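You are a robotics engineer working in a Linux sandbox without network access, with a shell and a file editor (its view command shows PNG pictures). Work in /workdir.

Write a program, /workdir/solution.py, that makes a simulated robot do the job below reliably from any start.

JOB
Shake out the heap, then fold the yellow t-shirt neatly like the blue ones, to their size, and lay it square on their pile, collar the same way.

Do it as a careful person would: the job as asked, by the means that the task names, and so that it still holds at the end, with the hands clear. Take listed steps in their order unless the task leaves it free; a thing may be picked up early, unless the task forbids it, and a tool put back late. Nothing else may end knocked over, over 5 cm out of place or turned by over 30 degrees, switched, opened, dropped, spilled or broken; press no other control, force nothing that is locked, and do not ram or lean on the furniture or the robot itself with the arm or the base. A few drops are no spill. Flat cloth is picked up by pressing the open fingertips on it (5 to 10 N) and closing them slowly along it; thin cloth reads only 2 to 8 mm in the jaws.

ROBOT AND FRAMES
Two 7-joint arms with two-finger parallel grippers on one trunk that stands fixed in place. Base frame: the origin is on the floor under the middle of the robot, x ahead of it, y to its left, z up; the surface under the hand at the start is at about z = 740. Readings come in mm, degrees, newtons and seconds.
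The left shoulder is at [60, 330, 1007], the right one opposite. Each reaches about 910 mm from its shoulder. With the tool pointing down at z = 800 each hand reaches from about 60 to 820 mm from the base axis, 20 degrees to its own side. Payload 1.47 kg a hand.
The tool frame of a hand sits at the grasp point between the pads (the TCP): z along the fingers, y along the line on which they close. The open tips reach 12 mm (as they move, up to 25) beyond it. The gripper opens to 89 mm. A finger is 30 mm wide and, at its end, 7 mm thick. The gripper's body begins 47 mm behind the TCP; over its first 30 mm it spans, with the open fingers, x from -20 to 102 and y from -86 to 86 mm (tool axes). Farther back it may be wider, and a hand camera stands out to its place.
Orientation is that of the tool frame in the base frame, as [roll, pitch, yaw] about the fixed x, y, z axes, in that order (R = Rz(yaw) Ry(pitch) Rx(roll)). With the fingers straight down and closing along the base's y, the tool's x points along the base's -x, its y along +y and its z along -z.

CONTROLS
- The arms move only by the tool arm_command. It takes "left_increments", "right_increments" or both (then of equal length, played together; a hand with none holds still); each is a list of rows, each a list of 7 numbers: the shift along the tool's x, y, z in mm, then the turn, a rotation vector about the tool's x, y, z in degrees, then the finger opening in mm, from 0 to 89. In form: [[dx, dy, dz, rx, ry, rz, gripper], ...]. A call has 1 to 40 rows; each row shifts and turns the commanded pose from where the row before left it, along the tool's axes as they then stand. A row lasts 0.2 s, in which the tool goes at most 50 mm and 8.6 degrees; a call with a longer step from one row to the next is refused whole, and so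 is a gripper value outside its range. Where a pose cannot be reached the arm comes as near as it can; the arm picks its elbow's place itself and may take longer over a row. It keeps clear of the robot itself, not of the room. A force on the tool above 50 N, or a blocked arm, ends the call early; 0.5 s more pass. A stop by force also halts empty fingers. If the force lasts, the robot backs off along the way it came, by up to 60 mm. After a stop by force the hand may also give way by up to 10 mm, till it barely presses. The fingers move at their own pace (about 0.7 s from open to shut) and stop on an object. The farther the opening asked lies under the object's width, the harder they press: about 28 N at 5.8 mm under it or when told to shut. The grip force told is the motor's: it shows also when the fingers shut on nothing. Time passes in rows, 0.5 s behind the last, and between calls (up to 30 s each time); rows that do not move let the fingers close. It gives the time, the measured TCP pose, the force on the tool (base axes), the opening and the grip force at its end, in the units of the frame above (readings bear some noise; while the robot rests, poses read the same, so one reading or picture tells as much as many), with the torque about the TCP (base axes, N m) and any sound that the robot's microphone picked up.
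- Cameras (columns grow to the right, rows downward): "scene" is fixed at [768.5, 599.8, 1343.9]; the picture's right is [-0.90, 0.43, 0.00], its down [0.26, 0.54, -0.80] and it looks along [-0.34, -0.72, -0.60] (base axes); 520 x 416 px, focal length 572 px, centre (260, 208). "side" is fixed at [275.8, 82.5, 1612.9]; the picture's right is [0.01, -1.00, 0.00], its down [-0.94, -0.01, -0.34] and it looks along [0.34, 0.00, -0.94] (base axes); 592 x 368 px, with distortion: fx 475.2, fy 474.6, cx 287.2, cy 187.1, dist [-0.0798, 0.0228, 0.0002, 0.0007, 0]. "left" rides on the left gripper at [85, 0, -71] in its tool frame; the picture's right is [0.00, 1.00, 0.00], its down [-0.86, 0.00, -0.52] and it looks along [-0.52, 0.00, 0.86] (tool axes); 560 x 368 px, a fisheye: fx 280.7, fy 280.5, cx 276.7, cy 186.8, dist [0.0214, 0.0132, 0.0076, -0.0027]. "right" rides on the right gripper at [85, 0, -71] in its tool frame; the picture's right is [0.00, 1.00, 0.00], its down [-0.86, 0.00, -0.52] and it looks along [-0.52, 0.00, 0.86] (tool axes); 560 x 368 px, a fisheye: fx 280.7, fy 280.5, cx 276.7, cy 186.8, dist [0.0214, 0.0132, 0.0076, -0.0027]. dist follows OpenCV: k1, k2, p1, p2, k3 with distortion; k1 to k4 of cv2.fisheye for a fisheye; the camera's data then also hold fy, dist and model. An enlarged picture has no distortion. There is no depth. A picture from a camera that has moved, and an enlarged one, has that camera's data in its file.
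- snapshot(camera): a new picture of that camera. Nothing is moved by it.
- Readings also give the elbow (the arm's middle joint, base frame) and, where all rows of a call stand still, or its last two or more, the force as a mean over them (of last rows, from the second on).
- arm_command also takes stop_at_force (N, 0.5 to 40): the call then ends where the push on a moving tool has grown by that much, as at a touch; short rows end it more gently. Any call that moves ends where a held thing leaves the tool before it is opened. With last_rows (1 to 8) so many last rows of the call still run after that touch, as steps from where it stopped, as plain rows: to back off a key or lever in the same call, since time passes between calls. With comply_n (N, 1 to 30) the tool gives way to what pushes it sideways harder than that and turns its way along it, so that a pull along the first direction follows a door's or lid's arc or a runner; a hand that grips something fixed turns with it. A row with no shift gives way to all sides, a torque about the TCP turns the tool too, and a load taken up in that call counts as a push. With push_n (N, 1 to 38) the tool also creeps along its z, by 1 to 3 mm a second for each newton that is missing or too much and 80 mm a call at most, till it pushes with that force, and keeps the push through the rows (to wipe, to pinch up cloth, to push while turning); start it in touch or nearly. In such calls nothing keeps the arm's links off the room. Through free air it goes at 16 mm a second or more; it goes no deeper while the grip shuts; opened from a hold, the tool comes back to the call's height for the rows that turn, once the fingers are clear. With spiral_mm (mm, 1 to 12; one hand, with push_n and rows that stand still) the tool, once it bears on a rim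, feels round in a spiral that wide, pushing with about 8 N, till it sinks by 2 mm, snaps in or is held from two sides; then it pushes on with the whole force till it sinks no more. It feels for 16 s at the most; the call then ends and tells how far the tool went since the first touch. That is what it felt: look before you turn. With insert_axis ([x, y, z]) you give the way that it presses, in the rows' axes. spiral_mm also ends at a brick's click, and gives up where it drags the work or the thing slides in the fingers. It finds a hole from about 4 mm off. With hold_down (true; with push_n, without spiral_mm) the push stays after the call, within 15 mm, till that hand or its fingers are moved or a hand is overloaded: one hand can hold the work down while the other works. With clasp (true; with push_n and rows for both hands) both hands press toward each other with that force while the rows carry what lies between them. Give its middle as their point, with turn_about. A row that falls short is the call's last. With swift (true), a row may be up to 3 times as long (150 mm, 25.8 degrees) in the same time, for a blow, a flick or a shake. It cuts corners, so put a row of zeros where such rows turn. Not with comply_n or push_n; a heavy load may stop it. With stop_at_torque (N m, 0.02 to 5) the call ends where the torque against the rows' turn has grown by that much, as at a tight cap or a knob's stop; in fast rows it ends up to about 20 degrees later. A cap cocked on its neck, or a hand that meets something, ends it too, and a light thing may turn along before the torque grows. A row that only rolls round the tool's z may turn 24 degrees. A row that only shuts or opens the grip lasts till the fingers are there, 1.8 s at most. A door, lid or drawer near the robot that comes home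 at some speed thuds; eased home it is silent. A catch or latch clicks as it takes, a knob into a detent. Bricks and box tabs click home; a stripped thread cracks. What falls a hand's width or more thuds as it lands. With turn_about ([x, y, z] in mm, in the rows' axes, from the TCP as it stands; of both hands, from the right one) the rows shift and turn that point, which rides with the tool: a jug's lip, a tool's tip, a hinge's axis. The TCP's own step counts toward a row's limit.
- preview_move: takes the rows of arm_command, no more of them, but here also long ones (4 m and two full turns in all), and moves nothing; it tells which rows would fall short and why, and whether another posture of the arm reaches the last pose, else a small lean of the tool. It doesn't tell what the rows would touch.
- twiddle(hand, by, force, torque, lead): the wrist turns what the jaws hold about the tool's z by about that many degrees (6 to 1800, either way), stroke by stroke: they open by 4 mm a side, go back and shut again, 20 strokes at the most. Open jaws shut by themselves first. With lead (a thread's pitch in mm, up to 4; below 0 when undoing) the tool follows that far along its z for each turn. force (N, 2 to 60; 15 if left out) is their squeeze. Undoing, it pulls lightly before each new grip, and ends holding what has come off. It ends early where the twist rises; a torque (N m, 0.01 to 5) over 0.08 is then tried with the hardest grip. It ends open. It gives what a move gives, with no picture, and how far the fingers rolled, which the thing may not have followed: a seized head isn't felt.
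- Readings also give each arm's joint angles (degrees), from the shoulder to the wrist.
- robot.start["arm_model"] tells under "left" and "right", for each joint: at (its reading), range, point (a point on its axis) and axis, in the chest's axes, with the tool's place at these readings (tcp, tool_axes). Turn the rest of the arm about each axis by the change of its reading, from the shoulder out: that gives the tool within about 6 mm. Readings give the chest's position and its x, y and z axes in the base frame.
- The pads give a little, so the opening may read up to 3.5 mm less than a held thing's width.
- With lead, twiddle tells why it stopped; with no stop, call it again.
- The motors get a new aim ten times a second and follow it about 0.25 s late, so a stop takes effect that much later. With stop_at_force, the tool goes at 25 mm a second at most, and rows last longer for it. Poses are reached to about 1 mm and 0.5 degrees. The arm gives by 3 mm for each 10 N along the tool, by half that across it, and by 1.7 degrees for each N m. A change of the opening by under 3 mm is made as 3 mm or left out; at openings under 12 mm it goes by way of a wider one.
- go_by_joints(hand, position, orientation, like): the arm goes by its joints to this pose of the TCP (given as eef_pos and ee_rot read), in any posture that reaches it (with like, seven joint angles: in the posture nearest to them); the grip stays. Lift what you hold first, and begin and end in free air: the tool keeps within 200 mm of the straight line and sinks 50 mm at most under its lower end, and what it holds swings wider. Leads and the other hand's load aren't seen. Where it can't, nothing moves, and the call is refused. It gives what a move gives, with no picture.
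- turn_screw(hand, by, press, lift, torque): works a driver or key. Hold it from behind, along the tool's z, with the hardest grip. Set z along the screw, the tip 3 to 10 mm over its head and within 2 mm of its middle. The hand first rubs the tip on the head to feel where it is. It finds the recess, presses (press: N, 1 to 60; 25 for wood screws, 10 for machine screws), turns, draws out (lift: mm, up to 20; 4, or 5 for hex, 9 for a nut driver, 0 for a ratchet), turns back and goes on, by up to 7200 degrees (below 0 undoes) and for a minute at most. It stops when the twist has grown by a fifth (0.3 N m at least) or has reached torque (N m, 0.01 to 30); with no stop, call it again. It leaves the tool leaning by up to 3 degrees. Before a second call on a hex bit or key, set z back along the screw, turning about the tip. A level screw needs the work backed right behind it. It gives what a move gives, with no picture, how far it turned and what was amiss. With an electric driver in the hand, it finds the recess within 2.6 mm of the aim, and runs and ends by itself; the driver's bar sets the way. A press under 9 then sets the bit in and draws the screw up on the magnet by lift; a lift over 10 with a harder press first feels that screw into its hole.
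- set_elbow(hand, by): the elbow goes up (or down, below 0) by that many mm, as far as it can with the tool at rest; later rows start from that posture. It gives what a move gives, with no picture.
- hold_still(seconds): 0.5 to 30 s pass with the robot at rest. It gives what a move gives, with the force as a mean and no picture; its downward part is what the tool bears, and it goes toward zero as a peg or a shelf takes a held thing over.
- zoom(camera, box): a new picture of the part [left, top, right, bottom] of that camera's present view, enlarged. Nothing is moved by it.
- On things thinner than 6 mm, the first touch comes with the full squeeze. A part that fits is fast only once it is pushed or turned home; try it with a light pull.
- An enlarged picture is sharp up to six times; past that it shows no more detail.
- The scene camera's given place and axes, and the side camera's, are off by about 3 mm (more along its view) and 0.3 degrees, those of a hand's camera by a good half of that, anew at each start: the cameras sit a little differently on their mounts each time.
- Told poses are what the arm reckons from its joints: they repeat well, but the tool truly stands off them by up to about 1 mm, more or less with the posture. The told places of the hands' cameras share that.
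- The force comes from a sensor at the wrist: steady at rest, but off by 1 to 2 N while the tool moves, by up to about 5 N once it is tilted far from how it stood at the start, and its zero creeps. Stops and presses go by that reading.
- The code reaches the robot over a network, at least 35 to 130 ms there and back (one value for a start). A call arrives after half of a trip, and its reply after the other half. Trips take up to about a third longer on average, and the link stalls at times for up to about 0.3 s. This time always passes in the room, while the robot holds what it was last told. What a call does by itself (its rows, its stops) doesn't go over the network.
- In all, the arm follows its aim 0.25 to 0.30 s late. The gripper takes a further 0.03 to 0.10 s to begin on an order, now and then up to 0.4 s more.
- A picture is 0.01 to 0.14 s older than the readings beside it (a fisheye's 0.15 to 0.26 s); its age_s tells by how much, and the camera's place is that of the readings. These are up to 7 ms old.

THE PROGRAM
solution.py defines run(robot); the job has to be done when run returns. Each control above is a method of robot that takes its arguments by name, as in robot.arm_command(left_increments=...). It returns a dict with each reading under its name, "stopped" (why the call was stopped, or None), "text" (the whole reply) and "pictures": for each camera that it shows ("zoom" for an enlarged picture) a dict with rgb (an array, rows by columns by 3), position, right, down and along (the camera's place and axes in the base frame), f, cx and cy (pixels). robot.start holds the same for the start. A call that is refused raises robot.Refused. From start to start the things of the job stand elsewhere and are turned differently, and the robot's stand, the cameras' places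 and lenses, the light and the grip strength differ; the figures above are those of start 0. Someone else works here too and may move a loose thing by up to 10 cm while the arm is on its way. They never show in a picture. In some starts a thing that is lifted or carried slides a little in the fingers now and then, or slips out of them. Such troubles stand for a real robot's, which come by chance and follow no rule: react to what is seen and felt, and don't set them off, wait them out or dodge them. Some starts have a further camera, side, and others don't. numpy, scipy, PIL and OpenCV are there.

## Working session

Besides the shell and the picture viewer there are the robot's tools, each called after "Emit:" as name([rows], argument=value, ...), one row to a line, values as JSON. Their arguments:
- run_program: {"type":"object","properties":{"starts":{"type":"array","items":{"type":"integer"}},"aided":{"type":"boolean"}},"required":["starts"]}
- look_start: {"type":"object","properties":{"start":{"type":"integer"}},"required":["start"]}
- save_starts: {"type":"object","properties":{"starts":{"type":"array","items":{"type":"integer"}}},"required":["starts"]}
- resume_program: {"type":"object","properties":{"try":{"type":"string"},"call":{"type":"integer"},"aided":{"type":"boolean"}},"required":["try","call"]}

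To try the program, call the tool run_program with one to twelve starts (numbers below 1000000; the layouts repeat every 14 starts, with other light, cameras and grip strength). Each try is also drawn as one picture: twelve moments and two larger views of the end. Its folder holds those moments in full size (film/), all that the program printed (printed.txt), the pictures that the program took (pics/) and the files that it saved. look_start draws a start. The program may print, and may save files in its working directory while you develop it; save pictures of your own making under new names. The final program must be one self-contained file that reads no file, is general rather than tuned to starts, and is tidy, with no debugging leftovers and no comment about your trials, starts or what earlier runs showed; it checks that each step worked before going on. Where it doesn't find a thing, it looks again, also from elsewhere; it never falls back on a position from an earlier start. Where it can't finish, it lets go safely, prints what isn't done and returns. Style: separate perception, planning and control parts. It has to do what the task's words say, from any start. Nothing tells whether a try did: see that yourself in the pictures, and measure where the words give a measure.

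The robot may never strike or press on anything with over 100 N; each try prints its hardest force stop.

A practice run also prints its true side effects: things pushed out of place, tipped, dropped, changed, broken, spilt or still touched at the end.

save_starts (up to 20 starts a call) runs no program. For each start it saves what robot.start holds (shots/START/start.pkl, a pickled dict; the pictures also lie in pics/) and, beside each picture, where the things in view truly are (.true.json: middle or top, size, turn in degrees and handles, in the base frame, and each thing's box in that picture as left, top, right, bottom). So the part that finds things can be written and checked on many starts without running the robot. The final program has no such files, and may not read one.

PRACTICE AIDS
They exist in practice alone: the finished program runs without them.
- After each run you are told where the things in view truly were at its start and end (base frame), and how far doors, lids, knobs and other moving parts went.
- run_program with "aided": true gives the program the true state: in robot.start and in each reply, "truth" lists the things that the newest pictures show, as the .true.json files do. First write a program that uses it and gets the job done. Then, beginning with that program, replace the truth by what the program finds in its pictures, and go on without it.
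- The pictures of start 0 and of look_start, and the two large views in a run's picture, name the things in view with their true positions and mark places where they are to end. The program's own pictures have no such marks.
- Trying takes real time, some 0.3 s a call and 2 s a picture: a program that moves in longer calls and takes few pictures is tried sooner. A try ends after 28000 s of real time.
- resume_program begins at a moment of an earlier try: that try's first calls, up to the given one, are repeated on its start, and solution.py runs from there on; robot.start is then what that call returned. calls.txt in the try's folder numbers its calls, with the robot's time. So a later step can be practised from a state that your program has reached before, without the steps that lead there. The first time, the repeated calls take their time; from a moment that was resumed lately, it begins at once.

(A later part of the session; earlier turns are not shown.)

```bash
cd /workdir; ls; ls src dev; wc -l src/* solution.py; cat dev/b.sh; cat dev/y1.py; cat dev/v5.py
```

```text
dev
old
pics
runs
shots
solution.py
src
start0
tmp
dev:
b.sh
brief.py
build.py
chain2d.py
crop.py
data.py
dry.py
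e1.py
e2.py
e3.py
e4.py
fake.py
fake2.py
grid.sh
j1.py
j2.py
j3.py
j4.py
kin.py
last.sh
lib0.py
mock.py
mont.py
off.py
t1.py
t2.py
util.py
v1.py
v2.py
v3.py
v4.py
v5.py
x1.py
x2.py
x3.py
x4.py
x5.py
x6.py
y1.py

src:
a_head.py
b2_pattern.py
b3_box.py
b_camera.py
c_plan.py
d_control.py
e_moves.py
f_job.py
z_debug.py
    87 src/a_head.py
   118 src/b2_pattern.py
    69 src/b3_box.py
   123 src/b_camera.py
   502 src/c_plan.py
   173 src/d_control.py
   156 src/e_moves.py
   259 src/f_job.py
   110 src/z_debug.py
  1645 solution.py
  3242 total
#!/bin/sh
cd /workdir && python dev/build.py src/a_head.py src/b_camera.py src/b2_pattern.py src/b3_box.py src/c_plan.py src/d_control.py src/e_moves.py src/f_job.py "$@"


def VARIANT(n):
    return dict(half=143, lift=38, lenient=True)


def run(robot):
    arms = Arms(robot)
    D.arms = arms
    X.update(D.variant(robot))
    job = Job(arms)
    hand = "left"
    arms.travel({"right": parked("right")})
    packet = Box(Frame(np.array([565.0, job.lane.origin[1] - 20]), toward(0)), 188, 232)
    way = way_to_stage(job.pile, packet)
    if len(way) == 1:
        packet = packet._replace(frame=way[0])
        way = way_to_stage(job.pile, packet)
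    pull = pull_needed(hand, job.pile.board, way, job.near_edge)
    D.log("pull", pull)
    job.home = job.pile.board
    if pull > 15:
        job.attempt(shove, hand, *shove_poses(hand, job.pile.board, -pull))
    job.look_at_pile(job.pile.top.frame.world((0, -pull)))
    way = way_to_stage(job.pile, packet)
    if len(way) == 1:
        packet = packet._replace(frame=way[0])
        way = way_to_stage(job.pile, packet)
    D.log("WAY", [[*f.origin, heading(f.up)] for f in way])
    poses = slide_poses(hand, packet.frame, way, 100.0, arms.foresee)
    arms.travel({hand: raised(poses[0], 70)})
    for pose in poses:
        job.attempt(lambda arms: arms.move([{hand: pose}]))
    packet = packet._replace(frame=way[-1])
    arms.look_down(hand, packet.frame.origin)
    plan = one_handed(hand, fold_grasps(packet), stack_routes(packet, job.pile.top, job.height), arms.foresee)[hand]
    D.plans({hand: plan})
    arms.travel({hand: plan.hover})
    arms.descend({hand: plan})
    route = plan.route
    arms.follow({hand: route[:5]})
    arms.move([{hand: route[4]}])
    chart = Chart([arms.view(hand)], job.height - 8)
    D.boxes(chart, "onto", job.pile.top)
    D.log("SLID", near_end(chart, job.pile.top), job.pile.top.length / 2)
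    job.attempt(lambda arms: arms.follow({hand: [p._replace(position=p.position - np.append(35 * job.pile.top.frame.up, 0)) for p in route[5:]]}))
    job.put_board_back(10)
    D.peek(arms, job.pile.top.frame.origin)


def VARIANT(n):
    return dict(half=(136, 150)[n // 3 % 2], lift=(38, 62, 86)[n % 3], lenient=True)
```

```bash
cd /workdir; cat src/a_head.py src/f_job.py
```

```text
"""Shake out the yellow t-shirt, fold it like the blue ones and lay it on their pile.

The shirt is shaken out and spread, front up, on a free lane of the table. Its sides and then its lower
half are tucked under. The folded shirt is slid behind the pile's collar end and drawn onto the pile by
its fold; where that place is out of reach, the pile's board is pulled nearer and pushed back afterwards.

Lengths are in mm, angles in degrees, forces in N, places in the robot's base frame.
"""
from collections import namedtuple

import cv2
import numpy as np
from scipy import ndimage
from scipy.spatial import cKDTree
from scipy.spatial.transform import Rotation

HANDS = ("left", "right")
SIDE = {"left": 1, "right": -1}
OTHER = {"left": "right", "right": "left"}
SHOULDER = {"left": np.array([60.0, 330.0, 1007.0]), "right": np.array([60.0, -330.0, 1007.0])}
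TABLE_Z = 740.0
OPEN = 89.0
RELEASE = 24.0  # the opening that lets cloth go
TIP = 25.0  # the shut fingers end this far beyond the TCP
FINGER_WIDTH = 30.0


class Setback(Exception):
    """A step did not come out as planned."""


def unit(v):
    v = np.asarray(v, float)
    return v / max(np.linalg.norm(v), 1e-9)


def heading(v):
    return float(np.degrees(np.arctan2(v[1], v[0])))


def toward(angle):
    return np.array([np.cos(np.radians(angle)), np.sin(np.radians(angle))])


def wrap(angle, period=360.0):
    return (angle + period / 2) % period - period / 2


def across(v):
    return np.array([-v[1], v[0]])


def above(xy, height):
    return np.array([xy[0], xy[1], TABLE_Z + height])


class Frame(namedtuple("Frame", "origin up")):
    """Axes on the table: v runs along `up`, which points to a garment's collar, and u to the left of it."""

    def world(self, uv):
        uv = np.asarray(uv, float)
        return self.origin + uv[..., :1] * across(self.up) + uv[..., 1:] * self.up

    def local(self, xy):
        return (np.asarray(xy, float) - self.origin) @ np.array([across(self.up), self.up]).T

    def direction(self, uv):
        return self.world(unit(uv)) - self.origin

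    def shifted(self, uv):
        return Frame(self.world(uv), self.up)

    def turn_to(self, other):
        return wrap(heading(other.up) - heading(self.up))


class Box(namedtuple("Box", "frame width length")):
    """A rectangle on the table, with its frame at the middle."""

    def corners(self):
        return self.frame.world(np.array([[1, 1], [1, -1], [-1, -1], [-1, 1]]) * [self.width / 2, self.length / 2])

    def end(self, sign):
        """The middle of the collar's end (sign 1) or of the other."""
        return self.frame.world((0, sign * self.length / 2))




# ---------------------------------------------------------------------------------------------
# The job
# ---------------------------------------------------------------------------------------------

TIME_LIMIT = 1500.0
BOARD_HEIGHT = 8.0


class Job:
    """The steps in their order; each looks first, and checks what came of it."""

    def __init__(self, arms):
        self.arms = arms
        self.slack = 0.0  # by so many mm the checks relax as tries fail
        self.holds = []
        self.home = None  # where the board belongs, while it is away
        chart, blue = self.search(Chart.blue, 100.0)
        self.near_edge, right_edge = chart.table_corner()
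        self.hand = "left" if chart.xy[blue][:, 1].mean() > 0 else "right"  # the hand on the pile's side
        view = arms.look_down(self.hand, chart.xy[blue].mean(axis=0))
        self.height = self.feel_height(self.pile_in(view, 50.0).top.frame.origin)
        self.pile = self.pile_in(view, self.height)
        self.lane = choose_lane(self.near_edge, right_edge, self.pile.board)
        D.log("SITE", self.near_edge, right_edge, self.lane.origin, "height", self.height)  # dbg

    def search(self, find, y):
        """(chart, mask) of a thing, which is looked for from several places."""
        for offset in (0, 220, -150):
            chart = self.arms.survey(y + offset)
            mask = find(chart)
            if mask is not None:
                return chart, mask
        raise Setback("a shirt is nowhere to be seen")

    def find_shirt(self):
        return self.search(Chart.shirt, self.lane.origin[1])

    def pile_in(self, view, height):
        chart, base = Chart([view], height - 16), Chart([view], BOARD_HEIGHT)
        blue = chart.blue()
        board = None if blue is None else base.board(chart.xy[blue].mean(axis=0), self.near_edge)
        if board is None:
            raise Setback("the pile is not to be seen")
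        top = folded_box(chart, blue)
        pile = Pile(top, box_of(base, board, top.frame.up))
        D.boxes(base, "pile", *pile)  # dbg
        return pile

    def look_at_pile(self, place):
        for _ in range(3):
            self.pile = self.pile_in(self.arms.look_down(self.hand, place), self.height)
            if np.linalg.norm(self.pile.top.frame.origin - place) < 35:
                break
            place = self.pile.top.frame.origin

    def feel_height(self, place):
        pose = standing(self.hand, place, 0.0, bearing(self.hand, place), 0.0)
        self.arms.travel({self.hand: raised(pose, 110)}, settle=True)
        if not self.arms.feel(self.hand, pose):
            raise Setback("the pile is not to be felt")
        height = self.arms.position(self.hand)[2] - pose.position[2]
        self.arms.move([{self.hand: raised(pose, height + 80)}])
        return height

    def out_of_time(self):
        return self.arms.reading["t"] > TIME_LIMIT

    def attempt(self, action, *arguments):
        """Does a move; if that fails, the hands let go, and the next look tells how things stand."""
        try:
            action(self.arms, *arguments)
            return True
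        except Setback as trouble:
            print(f"setback: {trouble}")
            D.log("SETBACK", trouble)  # dbg
            let_go(self.arms, self.lane)
            return False

    def lay_flat(self):
        """Shakes the shirt out and spreads it till it lies smooth, front up; returns its match."""
        collar = None
        while not self.out_of_time():
            chart, mask = self.find_shirt()
            middle = chart.xy[np.unravel_index(np.argmax(ndimage.distance_transform_edt(mask)), mask.shape)]
            if abs(self.lane.local(middle)[0]) > 230 or self.lane.local(middle)[1] > 400:
                self.attempt(fetch, "left" if middle[1] > 0 else "right", middle, self.lane)
                self.holds.append("other")
                continue
            if self.home:
                self.put_board_back()
                continue
            match = Match(chart, mask, pattern_of(), about=collar)
            D.match(match, "laid")  # dbg
            hold = next_hold(match, self.holds, self.slack) if "shake" in self.holds else "shake"
            if hold is None:
                self.holds.append("other")
                return match
            if hold == "shake":
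                collar, done = None, self.attempt(shake_out, self.lane, chart, mask)
            else:
                plans, stations, collar = spread_plan(match, hold, self.lane, self.arms.foresee)
                done = self.attempt(spread, self.lane, plans, stations, 0.9 if hold == "hem" else 0.6)
            self.holds.append(hold if done else "other")
            collar = collar if done else None
        raise Setback("the shirt does not come to lie flat")

    def fold_sides(self, match):
        """Tucks both sides under; the first fold takes the shirt along so that the second is before the robot."""
        at, folded = self.pile.top.width / 2, []
        offsets = {side: abs(match.frame.world((side * at, LENGTH / 2))[1]) for side in (1, -1)}
        first = min(offsets, key=offsets.get)
        for side, beyond in ((first, np.clip(offsets[-first] - 95, 8, 70)), (-first, 4.0)):
            for _ in range(2):
                self.attempt(tuck, side_plan(match, side, at, beyond, self.arms.foresee))
                chart, mask = self.find_shirt()
                after = Match(chart, mask, pattern_of([*folded, side], at), match.frame.shifted((side * beyond, 0)))
                D.match(after, "side")  # dbg
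                D.log("SIDE", after.merit, [after.stray(s, at) for s in [*folded, side]], "creased", after.creased())  # dbg
                if after.merit > 0.5 and max(after.stray(s, at) for s in [*folded, side]) < 15 + self.slack:
                    break
                before, match = match, Match(chart, mask, match.pattern, match.frame)
                if match.merit < before.merit - 0.1:
                    raise Setback("a side's fold came out crooked")
            else:
                raise Setback("a side does not fold")
            match = after
            folded.append(side)
        return match

    def fold_in_half(self, strip):
        for _ in range(2):
            self.attempt(tuck, half_plan(strip.frame, self.pile.top, self.arms.foresee))
            chart, mask = self.find_shirt()
            packet = box_of(chart, mask, strip.frame.up)
            if packet.length < 0.9 * LENGTH:
                break
            strip = Match(chart, mask, strip.pattern, strip.frame)
        return packet

    def look_at_packet(self, frame, height=0.0):
        """(box, view) of the folded shirt near this frame; raises Setback unless it is neat."""
        view = self.arms.look_down(self.hand, frame.origin, 430.0 + height)
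        chart = Chart([view], height + 14)
        mask = chart.shirt()
        if mask is None:
            raise Setback("the folded shirt is not where it should be")
        packet = box_of(chart, mask, frame.up)
        D.boxes(chart, "packet", packet)  # dbg
        found = flaws(chart, mask, packet, self.pile.top, self.slack)
        if found and not X["lenient"]:
            raise Setback("the shirt is not neat: " + ", ".join(found))
        D.log("FLAWS", found)  # dbg
        return packet, view

    def bring_to_stage(self, packet):
        """Slides the folded shirt behind the pile, which is pulled nearer if need be."""
        arms, hand = self.arms, self.hand
        arms.travel({OTHER[hand]: parked(OTHER[hand])})
        packet = self.look_at_packet(packet.frame)[0]
        self.look_at_pile(self.pile.top.frame.origin)
        for _ in range(8):
            way = way_to_stage(self.pile, packet)
            pull = pull_needed(hand, self.pile.board, way, self.near_edge) if len(way) > 1 else 0.0
            D.log("WAY", [[*f.origin, heading(f.up)] for f in way], "pull", pull)  # dbg
            if staged(self.pile, packet):
                return packet
            if pull > 15:
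                self.home = self.home or self.pile.board
                self.attempt(shove, hand, *shove_poses(hand, self.pile.board, -pull))
                self.look_at_pile(self.pile.top.frame.world((0, -pull)))
            else:
                self.attempt(slide, hand, slide_poses(hand, packet.frame, way, 11.0, arms.foresee))
                packet = self.look_at_packet(way[-1])[0]
        raise Setback("the folded shirt does not come behind the pile")

    def draw_onto_pile(self, packet):
        """Draws the shirt onto the pile; before laying it down, looks how far the top shirt has come along."""
        arms, hand, top = self.arms, self.hand, self.pile.top
        plans = one_handed(hand, fold_grasps(packet), stack_routes(packet, top, self.height), arms.foresee)
        route = plans[hand].route
        arms.pinch(plans)
        arms.follow({hand: route[:5]}, step=35.0)
        arms.move([{hand: route[4]}])
        arms.check_hold([hand])
        chart = Chart([arms.view(hand)], self.height - 8)
        end = near_end(chart, top)
        slid = 0.0 if end is None else float(np.clip(end + top.length / 2, -60, 15))
        D.boxes(chart, "onto", top)  # dbg
        D.log("SLID", end, slid)  # dbg
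        route = [pose._replace(position=pose.position + np.append(slid * top.frame.up, 0)) for pose in route[5:]]
        arms.follow({hand: route[:-3]}, step=25.0)
        arms.follow({hand: route[-3:]}, step=30.0)
        return slid

    def put_board_back(self, beyond=0.0):
        """Pushes the board to its old place, or so much farther along its axis."""
        goal, board = self.home.frame.world((0, beyond)), self.pile.board
        for _ in range(4):
            chart = Chart([self.arms.look_down(self.hand, board.frame.origin)], BOARD_HEIGHT)
            mask = chart.board(board.frame.origin, self.near_edge)
            board = board if mask is None else box_of(chart, mask, board.frame.up)
            D.boxes(chart, "board", board)  # dbg
            miss = board.frame.local(goal)[1]
            if abs(miss) < 14:
                self.home = None
                break
            self.attempt(shove, self.hand, *shove_poses(self.hand, board, miss))
            board = board._replace(frame=board.frame.shifted((0, miss)))
        moved = board.frame.origin - self.pile.board.frame.origin
        self.pile = Pile(self.pile.top._replace(frame=Frame(self.pile.top.frame.origin + moved, board.frame.up)), board)
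        if self.home:
            raise Setback("the board does not go back to its place")

    def check_stack(self):
        packet, view = self.look_at_packet(self.pile.top.frame, self.height)
        shows, turn = uncovered(Chart([view], self.height - 10), packet), packet.frame.turn_to(self.pile.top.frame)
        D.log("STACK", "uncovered", shows, "turn", turn, "off", self.pile.top.frame.local(packet.frame.origin))  # dbg
        D.peek(self.arms, packet.frame.origin)  # dbg
        if (shows > 22 + self.slack or abs(turn) > 12 + self.slack) and not X["lenient"]:
            raise Setback("the shirt does not lie square on the pile")

    def fold_and_stack(self):
        packet = self.fold_in_half(self.fold_sides(self.lay_flat()))
        slid = self.draw_onto_pile(self.bring_to_stage(packet))
        self.pile = self.pile._replace(top=self.pile.top._replace(frame=self.pile.top.frame.shifted((0, slid))))
        self.home = self.home or self.pile.board
        self.put_board_back(-slid / 2)
        self.check_stack()

    def do(self):
        """Returns None when the job is done, else what stands in its way."""
        while True:
            try:
                self.fold_and_stack()
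                return None
            except Setback as trouble:
                print(f"setback: {trouble}")
                D.log("SETBACK", trouble)  # dbg
                let_go(self.arms, self.lane)
                self.slack = min(self.slack + 1.5, 6.0)
                if self.out_of_time():
                    if self.home:
                        self.put_board_back()
                    return trouble


def run(robot):
    arms = Arms(robot)
    D.arms = arms  # dbg
    X.update(D.variant(robot))  # dbg
    try:
        trouble = Job(arms).do()
        arms.travel({hand: parked(hand) for hand in HANDS})
    except Setback as last:
        trouble = last
    print("The yellow t-shirt lies folded on the pile." if trouble is None else
          f"Not done: the yellow t-shirt is not neatly on the pile ({trouble}).")
```

Emit:
run_program(starts=[0,1,2,3,5,6,7,9,10,11,12,13], aided=true)

```text
start 0: the program ran to its end; ended at 81 s after 53 calls; force stops 0; side effects: none; picture: runs/020_start0/film.png
truly, at the start (base frame, mm): yellow t-shirt middle [554.0, 148.0, 775.0], its own corners (two of the hem, then the upper outer ends) [[562.0, 192.0, 741.0], [582.0, 142.0, 742.0], [564.0, 33.0, 741.0], [497.0, 188.0, 741.0]], the middle of its top edge [554.0, 119.0, 796.0], 18% lying open; napkin middle [619.0, -275.0, 753.0], its own corners [[577.0, -242.0, 741.0], [625.0, -181.0, 743.0], [789.0, -252.0, 741.0], [544.0, -397.0, 741.0]], 41% lying open; folded blue t-shirt middle [651.0, 537.0, 779.0], turned -70.0 degrees; folded blue t-shirt middle [660.0, 546.0, 758.0], turned -72.0 degrees; white laundry board middle [655.0, 543.0, 744.0], turned -71.0 degrees
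truly, at the end (base frame, mm): yellow t-shirt middle [555.0, 148.0, 775.0], its own corners (two of the hem, then the upper outer ends) [[562.0, 192.0, 741.0], [582.0, 142.0, 742.0], [564.0, 33.0, 741.0], [497.0, 188.0, 741.0]], the middle of its top edge [554.0, 119.0, 796.0], 18% lying open; folded blue t-shirt middle [655.0, 539.0, 779.0], turned -69.0 degrees; folded blue t-shirt middle [664.0, 548.0, 758.0], turned -72.0 degrees; white laundry board middle [659.0, 545.0, 744.0], turned -70.0 degrees

start 1: the program ran to its end; ended at 77 s after 53 calls; force stops 0; side effects: none; picture: runs/020_start1/film.png
truly, at the start (base frame, mm): yellow t-shirt middle [558.0, 44.0, 772.0], its own corners (two of the hem, then the upper outer ends) [[479.0, 40.0, 741.0], [551.0, 49.0, 741.0], [607.0, -54.0, 741.0], [503.0, 121.0, 741.0]], the middle of its top edge [642.0, 22.0, 745.0], 20% lying open; folded blue t-shirt middle [610.0, 383.0, 779.0], turned -75.0 degrees; napkin middle [620.0, -375.0, 753.0], its own corners [[577.0, -342.0, 741.0], [625.0, -281.0, 743.0], [789.0, -352.0, 741.0], [544.0, -497.0, 741.0]], 41% lying open; folded blue t-shirt middle [620.0, 395.0, 758.0], turned -78.0 degrees; white laundry board middle [614.0, 388.0, 744.0], turned -76.0 degrees
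truly, at the end (base frame, mm): yellow t-shirt middle [558.0, 44.0, 772.0], its own corners (two of the hem, then the upper outer ends) [[479.0, 40.0, 741.0], [551.0, 49.0, 741.0], [607.0, -54.0, 741.0], [503.0, 121.0, 741.0]], the middle of its top edge [642.0, 22.0, 745.0], 20% lying open; folded blue t-shirt middle [618.0, 385.0, 779.0], turned -75.0 degrees; folded blue t-shirt middle [628.0, 397.0, 758.0], turned -78.0 degrees; white laundry board middle [622.0, 390.0, 744.0], turned -76.0 degrees; napkin middle [620.0, -375.0, 753.0], its own corners [[577.0, -342.0, 741.0], [625.0, -281.0, 743.0], [789.0, -352.0, 741.0], [544.0, -497.0, 741.0]], 41% lying open

start 2: the program ran to its end; ended at 85 s after 53 calls; force stops 0; side effects: none; picture: runs/020_start2/film.png
truly, at the start (base frame, mm): yellow t-shirt middle [555.0, 148.0, 775.0], its own corners (two of the hem, then the upper outer ends) [[562.0, 192.0, 741.0], [582.0, 142.0, 742.0], [564.0, 32.0, 741.0], [497.0, 188.0, 741.0]], the middle of its top edge [554.0, 118.0, 796.0], 18% lying open; napkin middle [619.0, -275.0, 753.0], its own corners [[577.0, -243.0, 741.0], [625.0, -181.0, 743.0], [789.0, -253.0, 741.0], [544.0, -397.0, 741.0]], 41% lying open
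truly, at the end (base frame, mm): yellow t-shirt middle [555.0, 148.0, 775.0], its own corners (two of the hem, then the upper outer ends) [[562.0, 192.0, 741.0], [582.0, 142.0, 742.0], [564.0, 32.0, 741.0], [497.0, 188.0, 741.0]], the middle of its top edge [554.0, 117.0, 795.0], 18% lying open; folded blue t-shirt middle [532.0, 597.0, 779.0], turned -81.0 degrees; folded blue t-shirt middle [544.0, 608.0, 758.0], turned -84.0 degrees; white laundry board middle [537.0, 602.0, 744.0], turned -82.0 degrees

start 3: the program ran to its end; ended at 90 s after 61 calls; force stops 0; side effects: none; picture: runs/020_start3/film.png
truly, at the start (base frame, mm): yellow t-shirt middle [555.0, 148.0, 775.0], its own corners (two of the hem, then the upper outer ends) [[562.0, 192.0, 741.0], [582.0, 142.0, 742.0], [564.0, 32.0, 741.0], [497.0, 188.0, 741.0]], the middle of its top edge [554.0, 118.0, 796.0], 18% lying open; folded blue t-shirt middle [589.0, 570.0, 779.0], turned -78.0 degrees; folded blue t-shirt middle [600.0, 582.0, 758.0], turned -80.0 degrees; white laundry board middle [594.0, 575.0, 744.0], turned -79.0 degrees; napkin middle [619.0, -275.0, 753.0], its own corners [[577.0, -243.0, 741.0], [625.0, -181.0, 743.0], [789.0, -253.0, 741.0], [544.0, -397.0, 741.0]], 41% lying open
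truly, at the end (base frame, mm): yellow t-shirt middle [555.0, 148.0, 775.0], its own corners (two of the hem, then the upper outer ends) [[562.0, 192.0, 741.0], [582.0, 142.0, 742.0], [564.0, 32.0, 741.0], [497.0, 188.0, 741.0]], the middle of its top edge [554.0, 119.0, 796.0], 18% lying open; folded blue t-shirt middle [597.0, 561.0, 779.0], turned -80.0 degrees; folded blue t-shirt middle [608.0, 573.0, 758.0], turned -83.0 degrees; white laundry board middle [601.0, 567.0, 744.0], turned -82.0 degrees

start 5: the program ran to its end; ended at 79 s after 53 calls; force stops 0; side effects: none; picture: runs/020_start5/film.png
truly, at the start (base frame, mm): yellow t-shirt middle [558.0, 44.0, 772.0], its own corners (two of the hem, then the upper outer ends) [[479.0, 40.0, 741.0], [551.0, 49.0, 741.0], [607.0, -54.0, 741.0], [503.0, 121.0, 741.0]], the middle of its top edge [642.0, 22.0, 745.0], 20% lying open; napkin middle [620.0, -375.0, 753.0], its own corners [[577.0, -342.0, 741.0], [625.0, -281.0, 743.0], [789.0, -352.0, 741.0], [544.0, -497.0, 741.0]], 41% lying open; folded blue t-shirt middle [624.0, 468.0, 779.0], turned -112.0 degrees; folded blue t-shirt middle [633.0, 472.0, 758.0], turned -115.0 degrees; white laundry board middle [630.0, 470.0, 744.0], turned -113.0 degrees
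truly, at the end (base frame, mm): yellow t-shirt middle [558.0, 45.0, 771.0], its own corners (two of the hem, then the upper outer ends) [[479.0, 40.0, 741.0], [551.0, 49.0, 741.0], [607.0, -54.0, 741.0], [503.0, 121.0, 741.0]], the middle of its top edge [642.0, 22.0, 745.0], 20% lying open; folded blue t-shirt middle [628.0, 465.0, 779.0], turned -112.0 degrees; folded blue t-shirt middle [637.0, 469.0, 758.0], turned -115.0 degrees; white laundry board middle [635.0, 467.0, 744.0], turned -114.0 degrees

start 6: the program ran to its end; ended at 56 s after 41 calls; force stops 0; side effects: none; picture: runs/020_start6/film.png
truly, at the start (base frame, mm): yellow t-shirt middle [552.0, 26.0, 772.0], its own corners (two of the hem, then the upper outer ends) [[631.0, 31.0, 741.0], [559.0, 22.0, 741.0], [503.0, 124.0, 741.0], [607.0, -51.0, 741.0]], the middle of its top edge [468.0, 48.0, 745.0], 20% lying open; napkin middle [620.0, -375.0, 753.0], its own corners [[577.0, -342.0, 741.0], [625.0, -281.0, 743.0], [789.0, -352.0, 741.0], [544.0, -497.0, 741.0]], 41% lying open; folded blue t-shirt middle [550.0, 471.0, 779.0], turned -73.0 degrees; folded blue t-shirt middle [559.0, 483.0, 758.0], turned -76.0 degrees; white laundry board middle [554.0, 477.0, 744.0], turned -75.0 degrees
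truly, at the end (base frame, mm): yellow t-shirt middle [552.0, 26.0, 772.0], its own corners (two of the hem, then the upper outer ends) [[631.0, 31.0, 741.0], [559.0, 22.0, 741.0], [503.0, 124.0, 741.0], [607.0, -51.0, 741.0]], the middle of its top edge [468.0, 48.0, 745.0], 20% lying open; folded blue t-shirt middle [550.0, 471.0, 779.0], turned -73.0 degrees; folded blue t-shirt middle [559.0, 483.0, 758.0], turned -76.0 degrees; white laundry board middle [554.0, 477.0, 744.0], turned -75.0 degrees

start 7: the program ran to its end; ended at 70 s after 49 calls; force stops 0; side effects: none; picture: runs/020_start7/film.png
truly, at the start (base frame, mm): yellow t-shirt middle [552.0, 26.0, 772.0], its own corners (two of the hem, then the upper outer ends) [[631.0, 31.0, 741.0], [559.0, 22.0, 741.0], [503.0, 124.0, 741.0], [607.0, -51.0, 741.0]], the middle of its top edge [468.0, 48.0, 745.0], 20% lying open; napkin middle [620.0, -375.0, 753.0], its own corners [[577.0, -342.0, 741.0], [625.0, -281.0, 743.0], [789.0, -352.0, 741.0], [544.0, -497.0, 741.0]], 41% lying open; folded blue t-shirt middle [570.0, 446.0, 779.0], turned -74.0 degrees; folded blue t-shirt middle [580.0, 458.0, 758.0], turned -77.0 degrees; white laundry board middle [574.0, 452.0, 744.0], turned -75.0 degrees
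truly, at the end (base frame, mm): yellow t-shirt middle [552.0, 26.0, 772.0], its own corners (two of the hem, then the upper outer ends) [[631.0, 31.0, 741.0], [559.0, 22.0, 741.0], [503.0, 124.0, 741.0], [607.0, -51.0, 741.0]], the middle of its top edge [468.0, 48.0, 745.0], 20% lying open; folded blue t-shirt middle [534.0, 437.0, 779.0], turned -74.0 degrees; folded blue t-shirt middle [543.0, 449.0, 758.0], turned -77.0 degrees; white laundry board middle [538.0, 443.0, 744.0], turned -76.0 degrees

start 9: the program ran to its end; ended at 93 s after 61 calls; force stops 0; side effects: none; picture: runs/020_start9/film.png
truly, at the start (base frame, mm): yellow t-shirt middle [555.0, 148.0, 775.0], its own corners (two of the hem, then the upper outer ends) [[562.0, 192.0, 741.0], [582.0, 142.0, 742.0], [564.0, 32.0, 741.0], [497.0, 188.0, 741.0]], the middle of its top edge [554.0, 118.0, 796.0], 18% lying open; napkin middle [619.0, -275.0, 753.0], its own corners [[577.0, -243.0, 741.0], [625.0, -181.0, 743.0], [789.0, -253.0, 741.0], [544.0, -397.0, 741.0]], 41% lying open; folded blue t-shirt middle [600.0, 553.0, 779.0], turned -77.0 degrees; folded blue t-shirt middle [611.0, 565.0, 758.0], turned -80.0 degrees; white laundry board middle [605.0, 559.0, 744.0], turned -78.0 degrees
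truly, at the end (base frame, mm): yellow t-shirt middle [555.0, 148.0, 775.0], its own corners (two of the hem, then the upper outer ends) [[562.0, 192.0, 741.0], [582.0, 142.0, 742.0], [564.0, 32.0, 741.0], [497.0, 188.0, 741.0]], the middle of its top edge [554.0, 118.0, 796.0], 18% lying open; folded blue t-shirt middle [612.0, 545.0, 779.0], turned -80.0 degrees; folded blue t-shirt middle [623.0, 556.0, 758.0], turned -83.0 degrees; white laundry board middle [616.0, 550.0, 744.0], turned -82.0 degrees; napkin middle [619.0, -275.0, 753.0], its own corners [[577.0, -243.0, 741.0], [625.0, -181.0, 743.0], [789.0, -253.0, 741.0], [544.0, -397.0, 741.0]], 41% lying open

start 10: the program ran to its end; ended at 75 s after 53 calls; force stops 0; side effects: none; picture: runs/020_start10/film.png
truly, at the start (base frame, mm): yellow t-shirt middle [558.0, 44.0, 772.0], its own corners (two of the hem, then the upper outer ends) [[479.0, 40.0, 741.0], [551.0, 49.0, 741.0], [607.0, -54.0, 741.0], [503.0, 121.0, 741.0]], the middle of its top edge [642.0, 22.0, 745.0], 20% lying open; napkin middle [620.0, -375.0, 753.0], its own corners [[577.0, -342.0, 741.0], [625.0, -281.0, 743.0], [789.0, -352.0, 741.0], [544.0, -497.0, 741.0]], 41% lying open; folded blue t-shirt middle [649.0, 329.0, 779.0], turned -62.0 degrees; folded blue t-shirt middle [655.0, 333.0, 758.0], turned -64.0 degrees; white laundry board middle [651.0, 335.0, 744.0], turned -63.0 degrees
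truly, at the end (base frame, mm): yellow t-shirt middle [558.0, 44.0, 772.0], its own corners (two of the hem, then the upper outer ends) [[479.0, 40.0, 741.0], [551.0, 49.0, 741.0], [607.0, -54.0, 741.0], [502.0, 121.0, 741.0]], the middle of its top edge [642.0, 22.0, 745.0], 20% lying open; folded blue t-shirt middle [652.0, 319.0, 779.0], turned -69.0 degrees; napkin middle [620.0, -375.0, 753.0], its own corners [[577.0, -342.0, 741.0], [625.0, -281.0, 743.0], [789.0, -352.0, 741.0], [544.0, -497.0, 741.0]], 41% lying open; folded blue t-shirt middle [661.0, 327.0, 758.0], turned -71.0 degrees; white laundry board middle [656.0, 325.0, 744.0], turned -70.0 degrees

start 11: the program ran to its end; ended at 78 s after 53 calls; force stops 0; side effects: none; picture: runs/020_start11/film.png
truly, at the start (base frame, mm): yellow t-shirt middle [555.0, 148.0, 775.0], its own corners (two of the hem, then the upper outer ends) [[562.0, 192.0, 741.0], [582.0, 142.0, 742.0], [564.0, 32.0, 741.0], [497.0, 188.0, 741.0]], the middle of its top edge [554.0, 118.0, 796.0], 18% lying open; folded blue t-shirt middle [629.0, 478.0, 779.0], turned -79.0 degrees; folded blue t-shirt middle [640.0, 490.0, 758.0], turned -82.0 degrees; white laundry board middle [633.0, 483.0, 744.0], turned -81.0 degrees
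truly, at the end (base frame, mm): yellow t-shirt middle [555.0, 148.0, 775.0], its own corners (two of the hem, then the upper outer ends) [[562.0, 192.0, 741.0], [582.0, 142.0, 742.0], [564.0, 32.0, 741.0], [497.0, 188.0, 741.0]], the middle of its top edge [554.0, 118.0, 796.0], 18% lying open; folded blue t-shirt middle [630.0, 478.0, 779.0], turned -80.0 degrees; folded blue t-shirt middle [641.0, 490.0, 758.0], turned -83.0 degrees; white laundry board middle [635.0, 484.0, 744.0], turned -81.0 degrees; napkin middle [619.0, -275.0, 753.0], its own corners [[577.0, -243.0, 741.0], [625.0, -181.0, 743.0], [789.0, -253.0, 741.0], [544.0, -397.0, 741.0]], 41% lying open

start 12: the program ran to its end; ended at 98 s after 67 calls; force stops 0; side effects: none; picture: runs/020_start12/film.png
truly, at the start (base frame, mm): yellow t-shirt middle [554.0, 148.0, 775.0], its own corners (two of the hem, then the upper outer ends) [[562.0, 192.0, 741.0], [582.0, 142.0, 742.0], [564.0, 33.0, 741.0], [497.0, 188.0, 741.0]], the middle of its top edge [554.0, 119.0, 796.0], 18% lying open; folded blue t-shirt middle [581.0, 487.0, 779.0], turned -79.0 degrees; folded blue t-shirt middle [592.0, 499.0, 758.0], turned -82.0 degrees; white laundry board middle [586.0, 493.0, 744.0], turned -81.0 degrees; napkin middle [619.0, -275.0, 753.0], its own corners [[577.0, -242.0, 741.0], [625.0, -181.0, 743.0], [789.0, -252.0, 741.0], [544.0, -397.0, 741.0]], 41% lying open
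truly, at the end (base frame, mm): yellow t-shirt middle [554.0, 148.0, 775.0], its own corners (two of the hem, then the upper outer ends) [[562.0, 192.0, 741.0], [582.0, 142.0, 742.0], [564.0, 33.0, 741.0], [497.0, 188.0, 741.0]], the middle of its top edge [554.0, 119.0, 796.0], 18% lying open; folded blue t-shirt middle [591.0, 487.0, 779.0], turned -80.0 degrees; folded blue t-shirt middle [601.0, 499.0, 758.0], turned -82.0 degrees; white laundry board middle [595.0, 493.0, 744.0], turned -81.0 degrees; napkin middle [619.0, -275.0, 753.0], its own corners [[577.0, -242.0, 741.0], [625.0, -181.0, 743.0], [789.0, -252.0, 741.0], [544.0, -397.0, 741.0]], 41% lying open

start 13: the program ran to its end; ended at 78 s after 53 calls; force stops 0; side effects: none; picture: runs/020_start13/film.png
truly, at the start (base frame, mm): yellow t-shirt middle [558.0, 44.0, 772.0], its own corners (two of the hem, then the upper outer ends) [[479.0, 40.0, 741.0], [551.0, 49.0, 741.0], [607.0, -54.0, 741.0], [503.0, 121.0, 741.0]], the middle of its top edge [642.0, 22.0, 745.0], 20% lying open; folded blue t-shirt middle [605.0, 380.0, 779.0], turned -85.0 degrees; napkin middle [620.0, -375.0, 753.0], its own corners [[577.0, -342.0, 741.0], [625.0, -281.0, 743.0], [789.0, -352.0, 741.0], [544.0, -497.0, 741.0]], 41% lying open; folded blue t-shirt middle [617.0, 388.0, 758.0], turned -87.0 degrees; white laundry board middle [609.0, 385.0, 744.0], turned -86.0 degrees
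truly, at the end (base frame, mm): yellow t-shirt middle [558.0, 45.0, 772.0], its own corners (two of the hem, then the upper outer ends) [[479.0, 40.0, 741.0], [551.0, 49.0, 741.0], [607.0, -54.0, 741.0], [503.0, 121.0, 741.0]], the middle of its top edge [642.0, 22.0, 745.0], 20% lying open; folded blue t-shirt middle [611.0, 377.0, 779.0], turned -86.0 degrees; folded blue t-shirt middle [623.0, 383.0, 758.0], turned -89.0 degrees; white laundry board middle [616.0, 382.0, 744.0], turned -88.0 degrees; napkin middle [620.0, -375.0, 753.0], its own corners [[577.0, -342.0, 741.0], [625.0, -281.0, 743.0], [789.0, -352.0, 741.0], [544.0, -497.0, 741.0]], 41% lying open
```

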